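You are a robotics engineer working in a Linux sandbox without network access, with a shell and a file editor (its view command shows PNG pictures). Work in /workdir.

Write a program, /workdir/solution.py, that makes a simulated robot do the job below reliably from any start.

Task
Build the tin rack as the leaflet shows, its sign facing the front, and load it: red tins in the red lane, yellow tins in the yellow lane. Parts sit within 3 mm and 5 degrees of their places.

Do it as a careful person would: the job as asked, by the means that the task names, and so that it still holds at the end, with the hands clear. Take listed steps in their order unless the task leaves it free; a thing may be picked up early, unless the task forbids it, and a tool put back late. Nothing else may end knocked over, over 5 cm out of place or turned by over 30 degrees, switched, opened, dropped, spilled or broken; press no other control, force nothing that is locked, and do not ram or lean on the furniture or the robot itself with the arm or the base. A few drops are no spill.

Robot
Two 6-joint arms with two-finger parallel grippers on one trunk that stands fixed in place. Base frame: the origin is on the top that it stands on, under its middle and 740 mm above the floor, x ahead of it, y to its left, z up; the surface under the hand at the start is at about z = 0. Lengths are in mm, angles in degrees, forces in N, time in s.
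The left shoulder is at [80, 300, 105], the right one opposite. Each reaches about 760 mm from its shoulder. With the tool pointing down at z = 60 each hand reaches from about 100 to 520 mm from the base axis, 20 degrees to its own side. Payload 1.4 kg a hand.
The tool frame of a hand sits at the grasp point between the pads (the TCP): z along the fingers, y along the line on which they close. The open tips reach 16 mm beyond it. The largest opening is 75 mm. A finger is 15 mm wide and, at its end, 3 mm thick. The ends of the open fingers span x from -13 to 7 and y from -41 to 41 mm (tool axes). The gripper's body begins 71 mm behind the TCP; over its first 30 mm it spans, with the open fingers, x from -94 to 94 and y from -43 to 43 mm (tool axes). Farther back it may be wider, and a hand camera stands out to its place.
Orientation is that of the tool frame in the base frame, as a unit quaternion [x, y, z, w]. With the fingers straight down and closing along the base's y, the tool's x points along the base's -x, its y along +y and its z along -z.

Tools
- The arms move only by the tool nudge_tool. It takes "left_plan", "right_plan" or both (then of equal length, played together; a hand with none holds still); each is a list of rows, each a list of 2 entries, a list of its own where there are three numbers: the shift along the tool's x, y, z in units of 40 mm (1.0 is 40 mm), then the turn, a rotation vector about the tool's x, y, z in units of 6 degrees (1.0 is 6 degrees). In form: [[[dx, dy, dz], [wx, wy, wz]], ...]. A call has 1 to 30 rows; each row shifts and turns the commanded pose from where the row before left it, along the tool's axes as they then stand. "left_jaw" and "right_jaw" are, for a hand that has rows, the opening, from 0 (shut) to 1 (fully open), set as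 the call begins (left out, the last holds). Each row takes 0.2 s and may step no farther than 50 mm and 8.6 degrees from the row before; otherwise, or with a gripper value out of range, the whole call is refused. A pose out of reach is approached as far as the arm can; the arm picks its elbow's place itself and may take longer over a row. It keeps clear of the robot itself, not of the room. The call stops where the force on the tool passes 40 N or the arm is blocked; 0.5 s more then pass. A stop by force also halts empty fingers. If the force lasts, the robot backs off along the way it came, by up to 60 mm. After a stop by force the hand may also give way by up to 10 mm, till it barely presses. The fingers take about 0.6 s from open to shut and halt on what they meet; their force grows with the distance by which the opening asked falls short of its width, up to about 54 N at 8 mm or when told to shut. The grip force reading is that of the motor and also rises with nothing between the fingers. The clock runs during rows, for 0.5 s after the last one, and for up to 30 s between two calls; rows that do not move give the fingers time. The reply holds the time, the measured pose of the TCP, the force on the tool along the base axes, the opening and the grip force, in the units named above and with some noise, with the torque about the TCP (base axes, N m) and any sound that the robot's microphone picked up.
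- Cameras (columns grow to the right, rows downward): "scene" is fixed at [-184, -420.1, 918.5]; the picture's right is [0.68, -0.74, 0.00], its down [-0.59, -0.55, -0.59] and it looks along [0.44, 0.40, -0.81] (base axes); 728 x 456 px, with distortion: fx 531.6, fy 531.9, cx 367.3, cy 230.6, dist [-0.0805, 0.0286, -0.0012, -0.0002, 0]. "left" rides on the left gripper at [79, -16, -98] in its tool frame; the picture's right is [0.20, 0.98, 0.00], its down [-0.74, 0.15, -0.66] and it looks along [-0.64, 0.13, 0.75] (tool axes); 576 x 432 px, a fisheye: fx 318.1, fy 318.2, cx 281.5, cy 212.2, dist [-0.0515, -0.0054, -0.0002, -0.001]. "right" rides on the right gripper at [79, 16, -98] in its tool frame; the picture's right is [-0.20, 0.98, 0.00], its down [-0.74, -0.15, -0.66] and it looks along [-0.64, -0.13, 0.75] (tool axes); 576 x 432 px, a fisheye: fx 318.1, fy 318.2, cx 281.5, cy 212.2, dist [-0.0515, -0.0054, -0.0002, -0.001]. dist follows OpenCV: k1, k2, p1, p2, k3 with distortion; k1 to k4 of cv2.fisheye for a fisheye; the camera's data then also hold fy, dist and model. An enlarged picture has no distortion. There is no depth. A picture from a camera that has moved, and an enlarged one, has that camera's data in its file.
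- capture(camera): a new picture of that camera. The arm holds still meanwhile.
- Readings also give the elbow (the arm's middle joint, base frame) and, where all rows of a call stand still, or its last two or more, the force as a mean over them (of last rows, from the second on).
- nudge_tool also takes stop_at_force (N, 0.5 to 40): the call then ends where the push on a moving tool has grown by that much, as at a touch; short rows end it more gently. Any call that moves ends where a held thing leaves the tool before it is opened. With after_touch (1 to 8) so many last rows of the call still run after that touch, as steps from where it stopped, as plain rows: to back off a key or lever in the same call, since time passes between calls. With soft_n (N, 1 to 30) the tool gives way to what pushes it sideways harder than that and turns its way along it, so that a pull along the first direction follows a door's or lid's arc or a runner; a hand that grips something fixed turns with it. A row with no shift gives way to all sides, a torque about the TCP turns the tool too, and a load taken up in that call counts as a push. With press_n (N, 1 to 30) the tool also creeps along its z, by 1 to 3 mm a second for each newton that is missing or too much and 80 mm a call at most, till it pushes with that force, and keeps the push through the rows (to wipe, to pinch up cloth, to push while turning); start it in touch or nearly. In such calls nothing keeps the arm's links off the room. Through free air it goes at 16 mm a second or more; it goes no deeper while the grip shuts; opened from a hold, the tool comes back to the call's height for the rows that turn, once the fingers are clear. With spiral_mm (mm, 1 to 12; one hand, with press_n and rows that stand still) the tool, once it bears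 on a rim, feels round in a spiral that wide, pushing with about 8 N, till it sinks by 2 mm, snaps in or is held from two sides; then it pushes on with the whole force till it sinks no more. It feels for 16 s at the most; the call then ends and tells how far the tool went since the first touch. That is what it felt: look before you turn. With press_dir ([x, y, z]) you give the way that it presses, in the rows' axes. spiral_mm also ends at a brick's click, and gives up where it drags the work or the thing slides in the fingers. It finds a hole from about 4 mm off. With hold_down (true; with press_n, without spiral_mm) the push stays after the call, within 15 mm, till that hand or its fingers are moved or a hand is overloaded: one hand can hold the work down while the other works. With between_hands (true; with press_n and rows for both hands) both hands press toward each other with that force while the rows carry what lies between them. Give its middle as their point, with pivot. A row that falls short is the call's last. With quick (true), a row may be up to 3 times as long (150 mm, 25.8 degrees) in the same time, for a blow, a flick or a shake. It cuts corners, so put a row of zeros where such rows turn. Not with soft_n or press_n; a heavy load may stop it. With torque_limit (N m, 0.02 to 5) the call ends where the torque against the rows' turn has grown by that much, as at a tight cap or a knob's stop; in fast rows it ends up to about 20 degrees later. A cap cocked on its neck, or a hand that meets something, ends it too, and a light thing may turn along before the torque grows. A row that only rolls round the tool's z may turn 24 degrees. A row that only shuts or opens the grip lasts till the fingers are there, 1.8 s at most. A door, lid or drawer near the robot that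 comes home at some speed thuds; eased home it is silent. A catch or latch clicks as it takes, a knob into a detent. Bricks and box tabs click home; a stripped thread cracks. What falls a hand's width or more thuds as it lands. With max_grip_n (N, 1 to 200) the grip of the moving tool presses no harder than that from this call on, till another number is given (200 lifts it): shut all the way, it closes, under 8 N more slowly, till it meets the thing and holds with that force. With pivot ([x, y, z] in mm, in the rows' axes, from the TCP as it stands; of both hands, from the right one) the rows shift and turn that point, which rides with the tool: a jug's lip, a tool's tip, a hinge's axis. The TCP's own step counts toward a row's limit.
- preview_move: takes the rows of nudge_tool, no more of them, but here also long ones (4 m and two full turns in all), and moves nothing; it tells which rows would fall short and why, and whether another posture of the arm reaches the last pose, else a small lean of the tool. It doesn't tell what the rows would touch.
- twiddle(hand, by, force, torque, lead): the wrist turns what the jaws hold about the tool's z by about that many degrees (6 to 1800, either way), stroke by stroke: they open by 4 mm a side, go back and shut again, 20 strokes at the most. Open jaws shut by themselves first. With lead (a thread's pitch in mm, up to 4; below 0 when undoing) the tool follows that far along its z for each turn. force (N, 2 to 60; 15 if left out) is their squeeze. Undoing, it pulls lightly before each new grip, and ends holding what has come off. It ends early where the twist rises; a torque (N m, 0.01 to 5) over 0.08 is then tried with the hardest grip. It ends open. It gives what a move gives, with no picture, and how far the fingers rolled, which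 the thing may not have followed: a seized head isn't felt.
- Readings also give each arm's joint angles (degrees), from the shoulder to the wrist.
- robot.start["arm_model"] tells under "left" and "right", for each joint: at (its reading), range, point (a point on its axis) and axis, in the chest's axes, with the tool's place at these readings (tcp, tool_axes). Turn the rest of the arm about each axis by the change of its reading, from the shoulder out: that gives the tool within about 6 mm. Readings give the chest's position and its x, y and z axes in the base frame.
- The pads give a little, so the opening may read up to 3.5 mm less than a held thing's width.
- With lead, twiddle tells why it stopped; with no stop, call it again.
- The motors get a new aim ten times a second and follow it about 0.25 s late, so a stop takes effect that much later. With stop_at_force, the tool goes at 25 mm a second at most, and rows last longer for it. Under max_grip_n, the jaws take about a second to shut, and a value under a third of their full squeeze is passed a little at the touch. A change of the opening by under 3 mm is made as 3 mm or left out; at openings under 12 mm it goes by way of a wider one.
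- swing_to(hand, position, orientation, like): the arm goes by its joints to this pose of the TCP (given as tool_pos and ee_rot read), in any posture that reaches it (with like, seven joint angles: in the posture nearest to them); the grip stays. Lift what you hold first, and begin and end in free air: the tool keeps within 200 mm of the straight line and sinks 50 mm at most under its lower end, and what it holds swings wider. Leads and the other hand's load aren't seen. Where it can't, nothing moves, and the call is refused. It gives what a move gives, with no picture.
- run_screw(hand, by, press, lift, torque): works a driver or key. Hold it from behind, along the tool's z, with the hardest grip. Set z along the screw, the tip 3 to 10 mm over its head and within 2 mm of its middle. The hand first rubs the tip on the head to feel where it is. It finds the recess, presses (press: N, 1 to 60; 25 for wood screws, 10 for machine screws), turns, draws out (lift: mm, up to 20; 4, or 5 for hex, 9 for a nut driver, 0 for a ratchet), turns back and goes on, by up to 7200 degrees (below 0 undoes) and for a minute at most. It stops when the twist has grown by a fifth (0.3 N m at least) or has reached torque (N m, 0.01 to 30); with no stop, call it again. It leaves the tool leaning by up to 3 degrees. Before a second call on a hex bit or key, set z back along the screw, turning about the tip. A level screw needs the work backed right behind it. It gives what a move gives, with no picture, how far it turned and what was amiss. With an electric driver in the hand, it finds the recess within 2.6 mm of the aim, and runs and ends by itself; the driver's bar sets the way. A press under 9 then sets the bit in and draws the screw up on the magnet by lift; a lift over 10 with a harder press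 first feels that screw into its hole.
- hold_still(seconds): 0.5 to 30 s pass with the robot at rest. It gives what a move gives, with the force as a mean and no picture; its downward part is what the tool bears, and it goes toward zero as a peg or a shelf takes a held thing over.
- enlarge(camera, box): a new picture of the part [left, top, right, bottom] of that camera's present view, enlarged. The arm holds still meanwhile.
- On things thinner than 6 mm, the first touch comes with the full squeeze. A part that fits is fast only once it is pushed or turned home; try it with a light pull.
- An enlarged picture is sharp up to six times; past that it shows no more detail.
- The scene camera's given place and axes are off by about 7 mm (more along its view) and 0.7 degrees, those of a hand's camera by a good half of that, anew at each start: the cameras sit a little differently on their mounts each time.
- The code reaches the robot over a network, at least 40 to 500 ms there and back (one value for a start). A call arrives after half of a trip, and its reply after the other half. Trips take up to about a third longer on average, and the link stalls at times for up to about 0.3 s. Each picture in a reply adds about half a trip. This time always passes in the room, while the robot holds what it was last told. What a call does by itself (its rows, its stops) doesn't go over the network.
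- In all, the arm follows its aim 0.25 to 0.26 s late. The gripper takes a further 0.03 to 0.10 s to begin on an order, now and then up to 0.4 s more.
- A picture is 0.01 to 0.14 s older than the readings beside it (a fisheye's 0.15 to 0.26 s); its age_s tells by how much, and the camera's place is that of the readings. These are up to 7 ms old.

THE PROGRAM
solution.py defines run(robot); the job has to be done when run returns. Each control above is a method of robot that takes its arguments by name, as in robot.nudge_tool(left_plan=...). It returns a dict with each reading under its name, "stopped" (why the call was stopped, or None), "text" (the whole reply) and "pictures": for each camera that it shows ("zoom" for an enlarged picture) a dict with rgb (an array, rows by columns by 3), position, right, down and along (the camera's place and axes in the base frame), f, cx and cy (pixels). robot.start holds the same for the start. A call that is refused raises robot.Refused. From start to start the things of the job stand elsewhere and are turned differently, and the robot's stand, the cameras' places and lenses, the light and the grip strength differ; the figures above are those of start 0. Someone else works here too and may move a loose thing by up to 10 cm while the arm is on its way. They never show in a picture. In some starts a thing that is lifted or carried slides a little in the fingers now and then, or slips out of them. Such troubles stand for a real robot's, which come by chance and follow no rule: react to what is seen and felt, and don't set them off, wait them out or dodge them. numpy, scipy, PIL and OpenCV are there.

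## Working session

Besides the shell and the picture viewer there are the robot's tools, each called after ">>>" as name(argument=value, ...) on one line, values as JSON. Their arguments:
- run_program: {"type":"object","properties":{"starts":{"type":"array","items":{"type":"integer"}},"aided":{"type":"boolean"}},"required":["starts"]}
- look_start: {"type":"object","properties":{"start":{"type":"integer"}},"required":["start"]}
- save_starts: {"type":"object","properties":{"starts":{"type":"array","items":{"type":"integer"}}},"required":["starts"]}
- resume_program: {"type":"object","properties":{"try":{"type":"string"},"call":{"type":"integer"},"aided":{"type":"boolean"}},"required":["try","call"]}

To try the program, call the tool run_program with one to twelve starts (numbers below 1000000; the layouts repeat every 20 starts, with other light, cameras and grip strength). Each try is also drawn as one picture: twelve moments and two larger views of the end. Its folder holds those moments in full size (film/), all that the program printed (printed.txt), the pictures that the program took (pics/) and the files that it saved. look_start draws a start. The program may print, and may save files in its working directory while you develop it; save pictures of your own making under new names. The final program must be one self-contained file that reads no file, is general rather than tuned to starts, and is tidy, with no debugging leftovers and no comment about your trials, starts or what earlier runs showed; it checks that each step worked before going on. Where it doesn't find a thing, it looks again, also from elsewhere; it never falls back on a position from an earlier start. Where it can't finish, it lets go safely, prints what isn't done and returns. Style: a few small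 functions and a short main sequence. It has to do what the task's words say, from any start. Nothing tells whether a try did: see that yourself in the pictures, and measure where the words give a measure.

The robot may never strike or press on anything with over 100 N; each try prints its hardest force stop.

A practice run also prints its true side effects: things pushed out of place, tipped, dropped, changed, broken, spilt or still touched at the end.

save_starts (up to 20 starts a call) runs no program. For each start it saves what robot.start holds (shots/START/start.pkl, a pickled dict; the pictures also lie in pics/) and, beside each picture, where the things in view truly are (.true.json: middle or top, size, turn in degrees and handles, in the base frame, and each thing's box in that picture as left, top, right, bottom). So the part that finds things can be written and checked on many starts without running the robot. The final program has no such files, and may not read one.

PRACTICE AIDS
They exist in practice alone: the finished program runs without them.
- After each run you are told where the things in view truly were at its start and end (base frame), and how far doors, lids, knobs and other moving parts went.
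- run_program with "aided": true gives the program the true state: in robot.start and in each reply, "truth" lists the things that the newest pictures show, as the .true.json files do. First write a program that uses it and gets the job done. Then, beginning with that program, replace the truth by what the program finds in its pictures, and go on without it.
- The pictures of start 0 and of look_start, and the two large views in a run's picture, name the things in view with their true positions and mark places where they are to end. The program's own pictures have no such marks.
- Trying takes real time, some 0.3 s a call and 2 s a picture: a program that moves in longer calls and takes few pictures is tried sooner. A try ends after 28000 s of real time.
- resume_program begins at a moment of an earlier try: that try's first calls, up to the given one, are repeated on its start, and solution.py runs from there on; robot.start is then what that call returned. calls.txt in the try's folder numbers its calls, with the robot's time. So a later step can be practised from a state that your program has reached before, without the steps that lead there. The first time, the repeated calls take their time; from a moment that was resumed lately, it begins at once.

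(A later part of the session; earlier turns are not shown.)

>>> run_program(starts=[55,56,57,58,59,60])

```text
start 55: the program ran to its end; ended at 823 s after 569 calls; force stops 0; side effects: none; picture: runs/038_start55/film.png
truly, at the start (base frame, mm): tin rack base middle [295.0, 28.0, 11.0], turned 5.0 degrees; lane wall middle [345.0, 425.0, 51.0], turned -90.0 degrees; lane wall middle [345.0, 379.0, 51.0], turned -90.0 degrees; lane wall middle [345.0, 333.0, 51.0], turned -90.0 degrees; cross bar middle [345.0, 287.0, 27.0], turned 0.0 degrees; cross bar middle [345.0, 241.0, 27.0], turned 0.0 degrees; lane ramp middle [345.0, -338.0, 25.0], turned -90.0 degrees; lane ramp middle [469.0, -447.0, 23.0], turned -30.0 degrees; tomato paste tin middle [257.0, -157.0, 36.0], turned -105.0 degrees; tomato paste tin middle [345.0, -157.0, 36.0], turned -106.0 degrees; tomato paste tin middle [433.0, -157.0, 36.0], turned -106.0 degrees; chilli paste tin middle [257.0, -257.0, 36.0], turned -105.0 degrees; chilli paste tin middle [345.0, -257.0, 36.0], turned -105.0 degrees; chilli paste tin middle [433.0, -257.0, 36.0], turned -106.0 degrees; rack sign middle [345.0, 195.0, 27.0], turned 0.0 degrees; plywood parts board middle [345.0, 310.0, 15.0], turned -90.0 degrees
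truly, at the end (base frame, mm): tin rack base middle [303.0, 46.0, 11.0], turned -89.0 degrees; lane wall middle [314.0, -34.0, 54.0], turned -89.0 degrees; lane wall middle [313.0, 47.0, 54.0], turned -89.0 degrees; lane wall middle [311.0, 126.0, 54.0], turned -89.0 degrees; cross bar middle [405.0, 48.0, 85.0], turned -89.0 degrees; cross bar middle [220.0, 45.0, 61.0], turned -89.0 degrees; lane ramp middle [309.0, 86.0, 31.0], turned -89.0 degrees; lane ramp middle [310.0, 6.0, 31.0], turned -89.0 degrees; tomato paste tin middle [355.0, 89.0, 70.0], turned 1.0 degrees; tomato paste tin middle [302.0, 87.0, 65.0], turned 1.0 degrees; tomato paste tin middle [249.0, 86.0, 59.0], turned 1.0 degrees; chilli paste tin middle [356.0, 9.0, 70.0], turned 1.0 degrees; chilli paste tin middle [303.0, 8.0, 65.0], turned 1.0 degrees; chilli paste tin middle [250.0, 7.0, 59.0], turned 1.0 degrees; rack sign middle [192.0, 44.0, 29.0], turned -89.0 degrees; plywood parts board middle [345.0, 311.0, 15.0], turned -90.0 degrees
done, real 1328

start 56: the program ran to its end; ended at 813 s after 603 calls; force stops 0; side effects: none; picture: runs/038_start56/film.png
truly, at the start (base frame, mm): tin rack base middle [319.0, 102.0, 11.0], turned -86.0 degrees; lane wall middle [309.0, 519.0, 51.0], turned -81.0 degrees; lane wall middle [316.0, 473.0, 51.0], turned -81.0 degrees; lane wall middle [324.0, 428.0, 51.0], turned -81.0 degrees; cross bar middle [331.0, 382.0, 27.0], turned 9.0 degrees; cross bar middle [338.0, 337.0, 27.0], turned 9.0 degrees; lane ramp middle [339.0, -251.0, 25.0], turned -89.0 degrees; lane ramp middle [270.0, -366.0, 22.0], turned -136.0 degrees; tomato paste tin middle [248.0, -72.0, 36.0], turned -84.0 degrees; tomato paste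 tin middle [335.0, -70.0, 36.0], turned -84.0 degrees; tomato paste tin middle [423.0, -69.0, 36.0], turned -84.0 degrees; chilli paste tin middle [249.0, -172.0, 36.0], turned -84.0 degrees; chilli paste tin middle [337.0, -170.0, 36.0], turned -83.0 degrees; chilli paste tin middle [425.0, -169.0, 36.0], turned -84.0 degrees; rack sign middle [345.0, 291.0, 27.0], turned 9.0 degrees; plywood parts board middle [327.0, 405.0, 15.0], turned -81.0 degrees
truly, at the end (base frame, mm): tin rack base middle [319.0, 102.0, 11.0], turned -86.0 degrees; lane wall middle [334.0, 23.0, 54.0], turned -86.0 degrees; lane wall middle [328.0, 103.0, 54.0], turned -86.0 degrees; lane wall middle [323.0, 182.0, 54.0], turned -86.0 degrees; cross bar middle [420.0, 109.0, 85.0], turned -86.0 degrees; cross bar middle [236.0, 97.0, 61.0], turned -86.0 degrees; lane ramp middle [323.0, 142.0, 31.0], turned -87.0 degrees; lane ramp middle [328.0, 62.0, 31.0], turned -86.0 degrees; tomato paste tin middle [368.0, 147.0, 70.0], turned 4.0 degrees; tomato paste tin middle [316.0, 143.0, 65.0], turned 4.0 degrees; tomato paste tin middle [263.0, 139.0, 59.0], turned 4.0 degrees; chilli paste tin middle [373.0, 68.0, 70.0], turned 4.0 degrees; chilli paste tin middle [321.0, 64.0, 65.0], turned 4.0 degrees; chilli paste tin middle [268.0, 60.0, 59.0], turned 4.0 degrees; rack sign middle [207.0, 95.0, 29.0], turned -86.0 degrees; plywood parts board middle [327.0, 405.0, 15.0], turned -81.0 degrees
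  step 8 call 391 the rack is not where it was
done, real 1446

start 57: the program ran to its end; ended at 770 s after 503 calls; force stops 0; side effects: none; picture: runs/038_start57/film.png
truly, at the start (base frame, mm): tin rack base middle [350.0, 41.0, 11.0], turned -96.0 degrees; lane wall middle [306.0, 429.0, 51.0], turned -87.0 degrees; lane wall middle [308.0, 383.0, 51.0], turned -87.0 degrees; lane wall middle [310.0, 337.0, 51.0], turned -87.0 degrees; cross bar middle [312.0, 291.0, 27.0], turned 3.0 degrees; cross bar middle [314.0, 245.0, 27.0], turned 3.0 degrees; lane ramp middle [250.0, -404.0, 25.0], turned -156.0 degrees; lane ramp middle [354.0, -453.0, 23.0], turned 165.0 degrees; tomato paste tin middle [226.0, -168.0, 36.0], turned -79.0 degrees; tomato paste tin middle [314.0, -163.0, 36.0], turned -79.0 degrees; tomato paste tin middle [402.0, -158.0, 36.0], turned -79.0 degrees; chilli paste tin middle [232.0, -268.0, 36.0], turned -79.0 degrees; chilli paste tin middle [320.0, -263.0, 36.0], turned -78.0 degrees; chilli paste tin middle [408.0, -257.0, 36.0], turned -80.0 degrees; rack sign middle [317.0, 199.0, 27.0], turned 3.0 degrees; tin board middle [321.0, -276.0, 9.0], turned -87.0 degrees
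truly, at the end (base frame, mm): tin rack base middle [350.0, 41.0, 11.0], turned -96.0 degrees; lane wall middle [350.0, -40.0, 54.0], turned -96.0 degrees; lane wall middle [359.0, 40.0, 54.0], turned -96.0 degrees; lane wall middle [368.0, 119.0, 54.0], turned -96.0 degrees; cross bar middle [451.0, 30.0, 85.0], turned -96.0 degrees; cross bar middle [267.0, 50.0, 61.0], turned -96.0 degrees; lane ramp middle [360.0, 79.0, 31.0], turned -97.0 degrees; lane ramp middle [352.0, 0.0, 31.0], turned -96.0 degrees; tomato paste tin middle [406.0, 77.0, 70.0], turned -6.0 degrees; tomato paste tin middle [353.0, 81.0, 65.0], turned -6.0 degrees; tomato paste tin middle [301.0, 87.0, 59.0], turned -6.0 degrees; chilli paste tin middle [397.0, -3.0, 70.0], turned -6.0 degrees; chilli paste tin middle [344.0, 2.0, 65.0], turned -6.0 degrees; chilli paste tin middle [292.0, 9.0, 59.0], turned -6.0 degrees; rack sign middle [239.0, 52.0, 29.0], turned -97.0 degrees; tin board middle [321.0, -276.0, 9.0], turned -87.0 degrees
done, real 1304

start 58: the program ran to its end; ended at 836 s after 573 calls; force stops 0; side effects: none; picture: runs/038_start58/film.png
truly, at the start (base frame, mm): tin rack base middle [349.0, 35.0, 11.0], turned -82.0 degrees; lane wall middle [345.0, 425.0, 51.0], turned -90.0 degrees; lane wall middle [345.0, 379.0, 51.0], turned -90.0 degrees; lane wall middle [345.0, 333.0, 51.0], turned -90.0 degrees; cross bar middle [345.0, 287.0, 27.0], turned 0.0 degrees; cross bar middle [345.0, 241.0, 27.0], turned 0.0 degrees; lane ramp middle [334.0, -355.0, 25.0], turned -90.0 degrees; lane ramp middle [460.0, -455.0, 23.0], turned 66.0 degrees; tomato paste tin middle [244.0, -174.0, 36.0], turned -101.0 degrees; tomato paste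 tin middle [332.0, -174.0, 36.0], turned -101.0 degrees; tomato paste tin middle [420.0, -173.0, 36.0], turned -101.0 degrees; chilli paste tin middle [245.0, -274.0, 36.0], turned -101.0 degrees; chilli paste tin middle [333.0, -274.0, 36.0], turned -101.0 degrees; chilli paste tin middle [421.0, -273.0, 36.0], turned -102.0 degrees; rack sign middle [345.0, 195.0, 27.0], turned 0.0 degrees; plywood parts board middle [345.0, 310.0, 15.0], turned -90.0 degrees
truly, at the end (base frame, mm): tin rack base middle [349.0, 35.0, 11.0], turned -82.0 degrees; lane wall middle [369.0, -43.0, 54.0], turned -82.0 degrees; lane wall middle [358.0, 36.0, 54.0], turned -82.0 degrees; lane wall middle [348.0, 115.0, 54.0], turned -82.0 degrees; cross bar middle [450.0, 49.0, 85.0], turned -82.0 degrees; cross bar middle [267.0, 23.0, 61.0], turned -82.0 degrees; lane ramp middle [361.0, -4.0, 31.0], turned -83.0 degrees; lane ramp middle [350.0, 75.0, 31.0], turned -83.0 degrees; tomato paste tin middle [395.0, 80.0, 70.0], turned 8.0 degrees; tomato paste tin middle [343.0, 73.0, 65.0], turned 8.0 degrees; tomato paste tin middle [291.0, 66.0, 59.0], turned 8.0 degrees; chilli paste tin middle [406.0, 3.0, 70.0], turned 8.0 degrees; chilli paste tin middle [353.0, -4.0, 65.0], turned 8.0 degrees; chilli paste tin middle [301.0, -12.0, 59.0], turned 8.0 degrees; rack sign middle [238.0, 19.0, 29.0], turned -82.0 degrees; plywood parts board middle [345.0, 310.0, 15.0], turned -90.0 degrees
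  step 6 call 288 the cross bar is not where it was
done, real 1324

start 59: the program ran to its end; ended at 927 s after 579 calls; force stops 0; side effects: none; picture: runs/038_start59/film.png
truly, at the start (base frame, mm): tin rack base middle [330.0, 139.0, 11.0], turned -89.0 degrees; lane wall middle [307.0, 524.0, 51.0], turned -95.0 degrees; lane wall middle [303.0, 478.0, 51.0], turned -95.0 degrees; lane wall middle [299.0, 432.0, 51.0], turned -95.0 degrees; cross bar middle [296.0, 386.0, 27.0], turned -5.0 degrees; cross bar middle [292.0, 340.0, 27.0], turned -5.0 degrees; lane ramp middle [322.0, -233.0, 25.0], turned -97.0 degrees; lane ramp middle [386.0, -351.0, 23.0], turned 40.0 degrees; tomato paste tin middle [256.0, -43.0, 36.0], turned -104.0 degrees; tomato paste tin middle [343.0, -53.0, 36.0], turned -104.0 degrees; tomato paste tin middle [431.0, -63.0, 36.0], turned -104.0 degrees; chilli paste tin middle [244.0, -142.0, 36.0], turned -104.0 degrees; chilli paste tin middle [332.0, -152.0, 36.0], turned -103.0 degrees; chilli paste tin middle [419.0, -163.0, 36.0], turned -104.0 degrees; rack sign middle [288.0, 295.0, 27.0], turned -5.0 degrees; tin board middle [330.0, -165.0, 9.0], turned -97.0 degrees
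truly, at the end (base frame, mm): tin rack base middle [330.0, 139.0, 11.0], turned -89.0 degrees; lane wall middle [341.0, 58.0, 54.0], turned -89.0 degrees; lane wall middle [340.0, 138.0, 54.0], turned -89.0 degrees; lane wall middle [339.0, 218.0, 54.0], turned -89.0 degrees; cross bar middle [433.0, 139.0, 85.0], turned -89.0 degrees; cross bar middle [248.0, 137.0, 61.0], turned -89.0 degrees; lane ramp middle [337.0, 180.0, 31.0], turned -89.0 degrees; lane ramp middle [337.0, 99.0, 31.0], turned -89.0 degrees; tomato paste tin middle [382.0, 177.0, 70.0], turned 1.0 degrees; tomato paste tin middle [330.0, 177.0, 65.0], turned 1.0 degrees; tomato paste tin middle [277.0, 177.0, 59.0], turned 1.0 degrees; chilli paste tin middle [383.0, 98.0, 70.0], turned 1.0 degrees; chilli paste tin middle [331.0, 97.0, 65.0], turned 1.0 degrees; chilli paste tin middle [278.0, 97.0, 59.0], turned 1.0 degrees; rack sign middle [220.0, 137.0, 29.0], turned -89.0 degrees; tin board middle [331.0, -165.0, 9.0], turned -97.0 degrees
  step 0 call 54 the ramp is not where it was
done, real 1478

start 60: the program ran to its end; ended at 706 s after 526 calls; force stops 0; side effects: none; picture: runs/038_start60/film.png
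truly, at the start (base frame, mm): tin rack base middle [318.0, 66.0, 11.0], turned -94.0 degrees; lane wall middle [310.0, 468.0, 51.0], turned -99.0 degrees; lane wall middle [303.0, 423.0, 51.0], turned -99.0 degrees; lane wall middle [296.0, 377.0, 51.0], turned -99.0 degrees; cross bar middle [289.0, 332.0, 27.0], turned -9.0 degrees; cross bar middle [282.0, 286.0, 27.0], turned -9.0 degrees; lane ramp middle [279.0, -310.0, 25.0], turned 80.0 degrees; lane ramp middle [317.0, -409.0, 25.0], turned 47.0 degrees; tomato paste tin middle [255.0, -119.0, 36.0], turned -101.0 degrees; tomato paste tin middle [341.0, -137.0, 36.0], turned -101.0 degrees; tomato paste tin middle [428.0, -155.0, 36.0], turned -101.0 degrees; chilli paste tin middle [235.0, -217.0, 36.0], turned -101.0 degrees; chilli paste tin middle [321.0, -235.0, 36.0], turned -101.0 degrees; chilli paste tin middle [407.0, -253.0, 36.0], turned -101.0 degrees; rack sign middle [275.0, 241.0, 27.0], turned -9.0 degrees; tin board middle [318.0, -248.0, 9.0], turned -102.0 degrees
truly, at the end (base frame, mm): tin rack base middle [318.0, 66.0, 11.0], turned -94.0 degrees; lane wall middle [322.0, -15.0, 54.0], turned -94.0 degrees; lane wall middle [328.0, 65.0, 54.0], turned -94.0 degrees; lane wall middle [334.0, 144.0, 54.0], turned -94.0 degrees; cross bar middle [420.0, 58.0, 85.0], turned 86.0 degrees; cross bar middle [236.0, 71.0, 61.0], turned -94.0 degrees; lane ramp middle [321.0, 25.0, 31.0], turned -94.0 degrees; lane ramp middle [328.0, 105.0, 31.0], turned -94.0 degrees; tomato paste tin middle [373.0, 102.0, 70.0], turned -4.0 degrees; tomato paste tin middle [321.0, 106.0, 65.0], turned -4.0 degrees; tomato paste tin middle [268.0, 109.0, 59.0], turned -4.0 degrees; chilli paste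 tin middle [368.0, 24.0, 71.0], turned -4.0 degrees; chilli paste tin middle [315.0, 27.0, 65.0], turned -4.0 degrees; chilli paste tin middle [262.0, 30.0, 59.0], turned -4.0 degrees; rack sign middle [207.0, 73.0, 29.0], turned -94.0 degrees; tin board middle [318.0, -248.0, 9.0], turned -102.0 degrees
done, real 1257
```

```bash
cd /workdir; ls; wc -l src/*.py
```

```text
build.py
bundle.py
cadfit.py
cal1.pkl
cfg.txt
col.pkl
core.py
corr0.npy
dev.py
devlib.py
devrun.py
dry.py
dryall.sh
exp5.py
exp6.py
exp7.py
exp_cad.py
exp_fric.py
exp_r.py
exp_rep.py
exp_survey.py
exp_wall.py
fit0.py
kin0.py
lg.sh
mont.py
pics
plan_test.py
rect.py
refit.py
runs
shots
sm.sh
solution.py
src
src_v1
src_v2
src_v3
src_v4
src_v5
start0
t1.py
t10.py
t11.py
t12.py
t13.py
t14.py
t15.py
t16.py
t17.py
t18.py
t19.py
t2.py
t20.py
t21.py
t22.py
t23.py
t24.py
t25.py
t26.py
t27.py
t28.py
t29.py
t3.py
t30.py
t31.py
t4.py
t5.py
t6.py
t7.py
t8.py
t9.py
tins.pkl
v
zoomfit.py
  105 src/a_geom.py
  186 src/b_shapes.py
  213 src/c_vision.py
  115 src/d_world.py
  190 src/e_arm.py
  123 src/f_plan.py
  175 src/g_look.py
  297 src/h_grip.py
  239 src/i_job.py
 1643 total
```

```bash
cd /workdir; cat build.py; cat devrun.py; cat sm.sh; cat lg.sh
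```

```text
import sys,glob
parts=sorted(f for f in glob.glob('/workdir/src/[a-x]_*.py'))
s=''.join(open(f).read() for f in parts)
open('/workdir/core.py','w').write(s)
for extra in sys.argv[1:]: s+='\n'+open(extra).read()
open('/workdir/solution.py','w').write(s)
# ---- development helpers (never in the final file)
import pickle, time
np.set_printoptions(precision=2,suppress=True,linewidth=170)
LOG=open('log.txt','w')
def log(*a): print(*a,file=LOG,flush=True)
def truth_pose(t):
    n=t['name']; c=np.array(t['centre'],float); yaw=t['yaw']; z0=t['foot_top_z'][0]
    if n=='tin rack base': return BASE, shift(c[0],c[1],z0)@turn(Z,yaw)
    if n=='lane wall': return WALL, shift(c[0],c[1],z0)@turn(Z,yaw+90)
    if n=='cross bar': return BAR, shift(c[0],c[1],z0)@turn(Z,yaw)
    if n=='rack sign': return SIGN, shift(c[0],c[1],z0)@turn(Z,yaw)
    if n=='lane ramp': return RAMP, shift(c[0],c[1],c[2]-16)@turn(Z,yaw+90)
    if n=='tomato paste tin': return TINS['red'], shift(*c)@turn(Z,yaw)
    if n=='chilli paste tin': return TINS['yellow'], shift(*c)@turn(Z,yaw)
    return None,None
_n=[0,None,None,0]
_measure=World.measure
_init=Picture.__init__
def _pinit(self,data,eye):
    _init(self,data,eye); self.data=data
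Picture.__init__=_pinit
def _m(self,thing,picture):
    eye=picture.eye; guess,cov=self.expect(eye,thing); bl=self.blockers(eye,thing)
    t0=time.process_time()
    f=_measure(self,thing,picture)
    if _n[1] is not picture:
        _n[0]+=1; _n[1]=picture; _n[3]=0
        im=cv2.resize(picture.data['rgb'][...,::-1],None,fx=1.5,fy=1.5,interpolation=cv2.INTER_CUBIC)
        _n[2]=(255*(im/255.)**0.7).astype(np.uint8)
    e=seen_edges(picture,thing.shape,f.pose,bl)
    for u,v in picture.project(apply(f.pose,e[:,:3])):
        cv2.circle(_n[2],(int((u+0.5)*24-8),int((v+0.5)*24-8)),9,(0,255,0) if f.share>=0.6 else (0,0,255),-1,cv2.LINE_AA,4)
    cv2.imwrite(f'o{_n[0]:03d}.jpg',_n[2],[1,88])
    pickle.dump(dict(pic=picture.data,name=thing.shape.name,guess=guess,cov=cov,blockers=bl,pose=f.pose,opening=eye.opening),open(f'm{_n[0]:03d}_{_n[3]}.pkl','wb')); _n[3]+=1
    log(f'  o{_n[0]:03d} {eye.side[0]} {thing.shape.name:10s} {f.share:.2f}/{f.support:.2f}/{f.count} d',vector_of(inv(guess)@f.pose),'s',np.sqrt(np.diag(cov)),f'{time.process_time()-t0:.1f}s')
    return f
World.measure=_m
class Spy:
    def __init__(s,robot): s.r=robot; s.n=0; s.spent={}; s.t0=time.time(); s.start=robot.start; s.Refused=robot.Refused
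    def __getattr__(s,name):
        f=getattr(s.r,name)
        def call(**k):
            t0=time.time(); r=f(**k); s.n+=1; s.spent[name]=s.spent.get(name,0)+time.time()-t0
            if 'time' in r and name not in('capture','enlarge'): s.last=r
            if 'truth' in r: s.truth=r['truth']
            if name not in('capture','enlarge','preview_move'):
                side='left' if 'left_plan' in k else 'right'
                o={a:(np.round(b,1).tolist() if not isinstance(b,str) else b) for a,b in k.items() if 'plan' not in a}
                extra=' '.join(l for l in r['text'].split('\n') if l.split(':')[0] not in s.start and 'mean force' not in l and 'joints allow' not in l)
                log(f"#{s.n} {r['time']:.0f}s {side[0]} {len(k.get(side+'_plan',[]))} {o or ''} p",np.array(r[side+'_tool_pos']).round(1),'f',np.array(r.get(side+'_mean force',r[side+'_wrist_force'])).round(),'q',np.array(r[side+'_joint angles'])[[0,1,3,4,5,6]].round().astype(int),'g',r[side+'_finger_gap'],r['stopped'] or '',extra[:300])
            return r
        return call

# ---- checkpoints
import copyreg, os, glob, io
def _shape_named(n,o): return hand_shape(o) if n=='hand' else globals()[n]if n in globals() else TINS[n]
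class _P(pickle.Pickler):
    def persistent_id(s,o):
        if isinstance(o,Spy): return ('robot',0)
        if isinstance(o,Shape):
            for n,v in list(globals().items())+list(TINS.items()):
                if v is o: return (n,0)
            return ('hand',75)
def checkpoint(tag,world,state):
    with open(f'ck_{tag}_{world.robot.n}.pkl','wb') as f: _P(f).dump((world,state))
    log('== checkpoint',tag,'call',world.robot.n,'real',round(time.time()-world.robot.t0),{k[:4]:round(v) for k,v in world.robot.spent.items()})
def restore(path,robot):
    class U(pickle.Unpickler):
        def persistent_load(s,k): return robot if k[0]=='robot' else _shape_named(*k)
        def find_class(s,m,n): return globals()[n] if n in('World','Arm','Part','Picture','Step','Seat') else super().find_class(m,n)
    world,state=U(open(path,'rb')).load()
    for a in world.arms: a.shape=hand_shape(round(a.opening*2)/2)
    return world,state
import sys as _sys, types as _types
_mod=_types.ModuleType('devsol'); _sys.modules['devsol']=_mod
for _c in (World,Arm,Part,Picture): _c.__module__='devsol'; setattr(_mod,_c.__name__,_c)
_st={}
def trouble(step,mishap):
    _st['n']+=1; _st['all']+=1; print('  step',_st['k'],'call',_st['world'].robot.n,mishap)
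    checkpoint(f"{_st['k']}m{_st['n']}",_st['world'],(_st['found'],_st['k']))
    if _st['n']>=_st['cfg'].get('mishaps',4): raise KeyboardInterrupt
def run(robot):
    robot=Spy(robot)
    cfg=eval(open('/workdir/cfg.txt').read())
    if cfg.get('resume'):
        path=glob.glob('/workdir/runs/%s*/ck_%s_*.pkl'%cfg['resume'])[0]
        world,(found,k0)=restore(path,robot); world.__dict__.setdefault('leaflet',[450,world.base.pose()[1,3]]); robot.n=int(path.split('_')[-1][:-4])
        if 'm' in str(cfg['resume'][1]):
            real=advance
            def once(step): globals()['advance']=real; raise Mishap('resumed')
            globals()['advance']=once
    else:
        world=World(robot); found=survey(world); k0=0
        for p in world.parts: log(p.shape.name,vector_of(p.pose()))
    steps=leaflet(world,*found); _st.update(world=world,found=found,cfg=cfg,all=0)
    try:
        for k,step in enumerate(steps):
            if k0<=k<cfg.get('until',99) and k not in cfg.get('skip',()):
                _st.update(k=k,n=0); checkpoint(k,world,(found,k))
                try: do(step)
                except KeyboardInterrupt:
                    back_off(world)
                    if any(a.load for a in world.arms) or _st['all']>=9 or not world.base.known: raise
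                    print('SKIPPED step',k)
    except (KeyboardInterrupt,Mishap) as e: print('STOPPED at step',k,e); return
    checkpoint(min(cfg.get('until',99),len(steps)),world,(found,cfg.get('until',99)))
    if 'until' not in cfg:
        try: secure(steps)
        except Mishap as e: print('SECURE',e)
        withdraw(world)
    print('done, real',round(time.time()-robot.t0))
#!/bin/bash
# sm.sh RUNDIRPREFIX : one line per step
for D in $(ls -d /workdir/runs/$1*); do echo "## $D"
python3 - $D <<'P'
import sys,re
out=''
for l in open(sys.argv[1]+'/log.txt'):
    l=re.sub(r'\s+',' ',l.strip())
    if l.startswith('=='): print(out); w=l.split(); out=f'{w[2]}@{w[4]}/{w[6]}s'
    elif l.startswith('grip'): out+=' '+l.split(' [')[0][5:]
    elif l.startswith('watch'): out+=' w'+l.split()[1]
    elif l.startswith('change'): out+=' c'+l.split()[1]
    elif l.startswith('felt'): out+=' F'+l.split()[-1]
    elif l.startswith('seen'): out+=' S'+l.split()[-1]
    elif l.startswith('home?') and float(l.split()[-2])<100: out+=' H'+'/'.join(l.split()[-2:])+('' if 'True' in l else '?')
    elif l.startswith(('MISHAP','SYNC','turn','NOTE')): out+=' '+l[:90]
    elif l.startswith('PREVIEW'): out+=' P'
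    elif re.match(r'o\d+',l) and ' base ' not in l and out and not (' wall ' in l and int(out.split('@')[0].split('m')[0])>4) and not (' cross ' in l and int(out.split('@')[0].split('m')[0])>7):
        m=re.match(r'(o\d+) (\w) (.*?) ([\d.]+)/([\d.]+)/(\d+) d \[(.*?)\]',l); d=[float(x) for x in m.group(7).split()]
        if float(m.group(4))<0.7 or max(map(abs,d[:3]))>5.5 and 'c' in out[-7:]+'c' and float(m.group(4))>0 and max(map(abs,d))>6.5: out+=f' <{m.group(1)}{m.group(2)} {m.group(3)[:4]} {m.group(4)}/{m.group(5)} {[round(x) for x in d]}>'.replace(', ',',')
print(out)
P
done
#!/bin/bash
# lg.sh RUNPREFIX FROM TO : compact log
D=$(ls -d /workdir/runs/$1* | tail -1)
sed -n "${2:-1},${3:-\$}p" $D/log.txt | grep -v "^#.* g [0-9.]* *$" | sed 's/ s \[.*//; s/  */ /g; s/np.float64//g; s/array//g' | cut -c1-${4:-200}
```

```bash
cd /workdir; cat src/a_geom.py src/b_shapes.py
```

```text
from collections import namedtuple
from contextlib import suppress
from functools import lru_cache, partial
from itertools import islice, permutations, product

import cv2
import numpy as np
from scipy.linalg import block_diag, eigh
from scipy.sparse.csgraph import dijkstra
from scipy.spatial import ConvexHull
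from scipy.spatial.distance import cdist
from scipy.spatial.transform import Rotation as Rot

X, Y, Z = np.eye(3)


def shift(x=0.0, y=0.0, z=0.0):
    T = np.eye(4)
    T[:3, 3] = x, y, z
    return T


def turn(axis, degrees):
    T = np.eye(4)
    T[:3, :3] = cv2.Rodrigues(np.radians(degrees) * np.asarray(axis, float))[0]
    return T


def pose_of(v):
    """Pose from [x, y, z in mm, rotation vector in degrees]."""
    return shift(*v[:3]) @ turn(v[3:6], 1.0)


def vector_of(T):
    return np.r_[T[:3, 3], Rot.from_matrix(T[:3, :3]).as_rotvec(degrees=True)]


def inv(T):
    return np.linalg.inv(T)


def apply(T, points):
    return np.asarray(points, float) @ T[:3, :3].T + T[:3, 3]


def heading(T):
    return np.degrees(np.arctan2(T[1, 0], T[0, 0]))


def wrap(degrees):
    return (degrees + 180.0) % 360.0 - 180.0


def first(option):
    return option[0]


def blend(A, B, s):
    """The pose a share s of the way from A to B."""
    return A @ pose_of(s * vector_of(inv(A) @ B))


DOWN = turn(Y, 180)
SHOULDER = {"left": np.array([60.0, 300.0, 105.0]), "right": np.array([60.0, -300.0, 105.0])}
SHOULDER_OUT, UPPER_ARM, FOREARM, FOREARM_BEND, WRIST = 20.0, 264.05, 252.2, 13.75, 74.0
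HAND = np.array([44.0, 0.0, 166.3])
LIMITS = np.array([[-140, 140], [-88, 118], [28, 175], [-88, 88], [-88, 88], [-118, 118]], float)


def links(side, q):
    """The frames after each joint; the last is the tool's."""
    steps = [shift(*SHOULDER[side]) @ turn(Z, q[0]),
             shift(x=SHOULDER_OUT) @ turn(Y, q[1]),
             shift(z=UPPER_ARM) @ turn(Y, q[2] - FOREARM_BEND),
             shift(z=FOREARM) @ turn(Y, q[3] + FOREARM_BEND - 180),
             shift(z=-WRIST) @ turn(X, q[4]),
             turn(Z, q[5]) @ DOWN @ shift(*HAND)]
    for i in range(1, 6):
        steps[i] = steps[i - 1] @ steps[i]
    return steps


def tool_at(side, q):
    return links(side, q)[-1]


def joints_for(side, T):
    """Joint angles that give the tool pose T, and the degrees left to the nearest limit."""
    w = apply(T, -HAND) - SHOULDER[side]
    yaw = np.degrees(np.arctan2(w[1], w[0]))
    M = turn(Z, -yaw) @ T @ DOWN
    pitch, roll = np.arctan2(M[0, 2], M[2, 2]), np.arcsin(np.clip(-M[1, 2], -1, 1))
    spin = np.arctan2(M[1, 0], M[1, 1])
    r = np.hypot(w[0], w[1]) + WRIST * np.sin(pitch) - SHOULDER_OUT
    h = w[2] + WRIST * np.cos(pitch)
    c = (r * r + h * h - UPPER_ARM ** 2 - FOREARM ** 2) / (2 * UPPER_ARM * FOREARM)
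    bend = np.arccos(np.clip(c, -1, 1))
    lean = np.arctan2(r, h) - np.arctan2(FOREARM * np.sin(bend), UPPER_ARM + FOREARM * np.cos(bend))
    lean, bend, pitch, roll, spin = np.degrees([lean, bend, pitch, roll, spin])
    q = np.array([yaw, lean, bend + FOREARM_BEND, pitch + 180 - lean - bend - FOREARM_BEND, roll, spin])
    return q, room_of(q)


def room_of(q):
    return min((q - LIMITS[:, 0]).min(), (LIMITS[:, 1] - q).min())


# ---------------------------------------------------------------- shapes of the parts

def hull(points):
    """The bounding planes (outward normal, offset) of the convex solid round the points."""
    return np.unique(ConvexHull(points).equations.round(5), axis=0)


def corners(xs, ys, zs):
    return np.array([(x, y, z) for x in xs for y in ys for z in zs], float)


def dots(a, b, step):
    n = max(1, int(np.linalg.norm(np.subtract(b, a)) / step))
    return a + (np.arange(n)[:, None] + 0.5) / n * np.subtract(b, a)


class Shape:
    """A thing in its own frame: x along its length, z up.

    edges: rows of point, direction and the normals of the two faces that meet there, each as long
    as its face is wide. solids: convex pieces. rim: points for keeping clear. painted: how far from
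    its middle the faces have its colour.
    """

    def __init__(self, name, colour=None):
        self.name, self.colour, self.painted, self.round, self.thickness = name, colour, 0.0, False, 0.0
        self.edges, self.solids, self.rim = np.zeros((0, 12)), [], np.zeros((0, 3))

    def edge(self, a, b, face, other, step=3.0):
        along = np.subtract(b, a) / np.linalg.norm(np.subtract(b, a))
        self.edges = np.vstack([self.edges] + [np.r_[p, along, face, other] for p in dots(a, b, step)])

    def outline(self, x0, x1, y0, y1, z):
        ring = [(x0, y0, z), (x1, y0, z), (x1, y1, z), (x0, y1, z)]
        for a, b in zip(ring, ring[1:] + ring[:1]):
            self.edge(a, b, 99 * Z, 99 * Z, 4.0)

    def solid(self, points):
        self.solids.append(hull(points))
        self.rim = np.vstack([self.rim, points])
        return self

    def foot(self, length, inset):
        """The tapered lowest millimetres of a part that goes into the base. Its edges count only as outlines."""
        signs = np.array([(-1, -1, 0), (1, -1, 0), (1, 1, 0), (-1, 1, 0)])
        upper = signs * (length / 2, self.thickness / 2, 0) + FOOT * Z
        lower = upper - signs * (*inset, 0) - FOOT * Z
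        for i, out in enumerate((-X, -Y, X, Y)):
            taper = (FOOT * out - inset[i % 2] * Z) / 99
            self.edge(upper[i - 1], upper[i], 9 * out, taper)
            self.edge(lower[i - 1], lower[i], -Z, taper)
        return self.solid(np.vstack([upper, lower]))

    def add(self, other, T):
        turned = (other.edges.reshape(-1, 4, 3) @ T[:3, :3].T).reshape(-1, 12)
        self.edges = np.vstack([self.edges, turned + np.r_[T[:3, 3], np.zeros(9)]])
        self.solids += [planes @ inv(T) for planes in other.solids]
        self.rim = np.vstack([self.rim, apply(T, other.rim)])


def prism(name, colour, profile, thickness, pieces):
    """A board cut to an anticlockwise profile in x and z; pieces are convex parts of that profile."""
    shape, half = Shape(name, colour), thickness / 2 * Y
    shape.painted, shape.thickness = 0.0 if colour == "cream" else np.inf, thickness
    ring = np.array([(x, 0, z) for x, z in profile], float)
    sides = np.roll(ring, -1, 0) - ring
    faces = np.cross(Y, sides)
    for i, (a, side, face) in enumerate(zip(ring, sides, faces)):
        if np.linalg.norm(side) > 5 and not a[2] == a[2] + side[2] == FOOT:
            for s in (-1, 1):
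                shape.edge(a + s * half, a + side + s * half, 25 * s * Y, face * thickness / np.linalg.norm(face))
        if a[2] != FOOT and np.cross(sides[i - 1], side)[1] < -0.5 * np.linalg.norm(side) * np.linalg.norm(sides[i - 1]):
            shape.edge(a - 0.8 * half, a + 0.8 * half, faces[i - 1], face, 2.0)
        shape.rim = np.vstack([shape.rim, dots(a - half, a + side - half, 20), dots(a + half, a + side + half, 20)])
    for piece in pieces:
        shape.solid([(x, y, z) for x, z in piece for y in (-half[1], half[1])])
    return shape


def notch(x, mouth, depth):
    """A notch with a lead-in, run through from +x to -x when it is cut downward (depth below 0)."""
    s = -np.sign(depth)
    side = [(5.3, mouth), (3.45, mouth - s * 4), (3.45, mouth + depth)]
    return [(x + s * w, z) for w, z in side] + [(x - s * w, z) for w, z in side[::-1]]


def box2(x0, x1, z0, z1):
    return [(x0, z0), (x1, z0), (x1, z1), (x0, z1)]


def base_shape():
    shape = Shape("base", "blue").solid(corners((-100, 100), (-122, 122), (0, TOP)))
    shape.thickness = PITCH - 35.4
    shape.rim = np.vstack([corners((-100, 100), np.linspace(-122, 122, 13), (0, TOP)), corners(range(-80, 81, 20), (-122, 122), (0, TOP))])
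    shape.outline(-100, 100, -122.2, 122, TOP)
    shape.outline(-70.6, 70.6, SIGN_Y - 1.8, SIGN_Y + 1.8, TOP)
    for x in (-PITCH, 0, PITCH):
        shape.outline(x - 3.4, x + 3.4, WALL_Y - 85.9, WALL_Y + 85.9, TOP)
    for x in (-PITCH / 2, PITCH / 2):
        shape.outline(x - 17.7, x + 17.7, RAMP_Y - 76.7, RAMP_Y + 76.7, TOP)
        shape.outline(x - 30.2, x + 30.2, -102.9, -76.5, TOP)
    return shape


def wall_shape():
    profile = ([(-85, FOOT), (85, FOOT), (85, TAB), (105, TAB), (105, HIGH)] + notch(NOTCH, HIGH, -12) + [(74, HIGH), (-66, LOW)]
               + notch(-NOTCH, LOW, -12) + [(-105, LOW), (-105, TAB), (-85, TAB)])
    pieces = [box2(-85, 85, FOOT, TAB + 1), box2(-105, 105, TAB, LOW), [(-66, LOW), (105, LOW - 1), (105, HIGH), (74, HIGH)]]
    return prism("wall", "wood", profile, 6, pieces).foot(170, (1.5, 1.5))


def bar_shape():
    notches = [point for x in (-PITCH, 0, PITCH) for point in notch(x, 0, 16)]
    return prism("cross bar", "green", [(-98, 0)] + notches + [(98, 0), (98, 36), (-98, 36)], 6, [box2(-98, 98, 0, 36)])


def sign_shape():
    return prism("sign", "cream", box2(-70, 70, FOOT, 36), 3, [box2(-70, 70, FOOT, 36)]).foot(140, (1.5, 0.7))


def ramp_shape():
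    profile = [(-76, FOOT), (76, FOOT), (76, RAMP_HIGH), (-76, RAMP_LOW)]
    return prism("ramp", "brown", profile, 34, [profile]).foot(152, (1.5, 1.5))


def tin_shape(colour):
    """A tin about its middle; its edges are those of the paper label and the outlines of its two beads."""
    shape = Shape(colour + " tin", colour)
    shape.painted, shape.round, shape.thickness = LABEL + 1, True, 2 * TIN_R
    out = [np.array([0, np.cos(a), np.sin(a)]) for a in np.radians(np.arange(0, 360, 7.5))]
    for before, n, after in zip(np.roll(out, 1, 0), out, np.roll(out, -1, 0)):
        shape.edge(LABEL_R * n - LABEL * X, LABEL_R * n + LABEL * X, (before + n) / 99, (n + after) / 99)
        for s in (-1, 1):
            shape.edge(LABEL_R * n + s * LABEL * X, LABEL_R * after + s * LABEL * X, 8 * n, 8 * n)
            across = [np.cos(a) * n + np.sin(a) * s * X for a in np.radians(np.arange(-15, 76, 15))]
            for inner, m, outer in zip(across[::2], across[1::2], across[2::2]):
                point = (RIM_R - BEAD) * n + (RIM_X - BEAD) * s * X + BEAD * m
                shape.edge(point + before - after, point + after - before, inner / 99, outer / 99, 9.0)
    return shape.solid([LABEL_R * n + x * X for n in out[::3] for x in (-35, 35)])


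def board_shape(loaded):
    """The parts board with its rails, bare or with the six plates standing in them."""
    shape = Shape("parts board", "green").solid(corners((-140, 140), (-135, 135), (0, BOARD)))
    shape.outline(-140, 140, -135, 135, BOARD)
    for plate, y in PLATES:
        shape.solid(corners((-60, 60), (y - 8, y + 8), (0, BOARD + (20 if plate is WALL else 12))))
        if loaded:
            shape.add(plate, shift(0, y, BOARD))
    return shape


@lru_cache(None)
def hand_shape(opening):
    """The gripper in the tool frame; its edges are the fingers' outlines."""
    shape = Shape("hand")
    for s in (-1, 1):
        front = [(x, s * (opening / 2 + t), z) for x, t, z in FINGER_FRONT]
        back = [(x, s * (opening / 2 + 0.7), z) for x, z in FINGER_BACK]
        for line in (front, back):
            for a, b in zip(line, line[1:]):
                shape.edge(a, b, 0 * Z, 0 * Z, 2.5)
        cuts = [corners((x, 7), (s * opening / 2, s * (opening / 2 + t)), [z]) for x, t, z in FINGER_CUTS]
        for a, b in zip(cuts, cuts[1:]):
            shape.solid(np.vstack([a, (a + b) / 2, b]))
    shape.solid(corners((-86, -40, 8), (-50, -25, 0, 25, 50), (-68, -110)))
    shape.rim = np.vstack([shape.rim, CAMERA_BOX, corners((-80, -8), (-35, 35), (-150, -200))])
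    return shape


TOP, BOARD, PITCH, WALL_Y, RAMP_Y, SIGN_Y = 21.0, 9.0, 80.0, 9.5, 5.5, -111.85
FOOT, TAB, LOW, HIGH, NOTCH = 3.0, 9.3, 59.2, 83.0, 92.0
RAMP_LOW, RAMP_HIGH, TIN_R, LABEL_R, LABEL = 16.0, 32.0, 26.5, 26.0, 30.5
SLOPE = (RAMP_HIGH - RAMP_LOW) / 152
RIM_R, RIM_X, BEAD = 26.5, 35.0, 1.3
FINGER_FRONT = [(6.07, 3.56, 12), (6.32, 4.8, 4), (6.58, 6.18, -5), (6.83, 7.7, -14), (7.08, 11.25, -23),
                (7.33, 14.72, -32), (7.59, 18.21, -41), (7.84, 21.69, -50)]
FINGER_BACK = [(-9.52, 12), (-14.87, 6), (-19.75, 0), (-25.05, -8), (-30.44, -16), (-37.53, -26)]
FINGER_CUTS = [(-7, 3, 16), (-20, 5.5, 0), (-29, 7.7, -14), (-48, 18, -40), (-80, 25, -68)]
CAMERA_BOX = corners((65, 95), (-30, 0, 30), (-84, -112))
BASE, WALL, BAR, SIGN, RAMP = base_shape(), wall_shape(), bar_shape(), sign_shape(), ramp_shape()
TINS = {colour: tin_shape(colour) for colour in ("red", "yellow")}
PLATES = [(SIGN, -115), (BAR, -69), (BAR, -23), (WALL, 23), (WALL, 69), (WALL, 115)]
KIT, BARE_BOARD = board_shape(True), board_shape(False)
```

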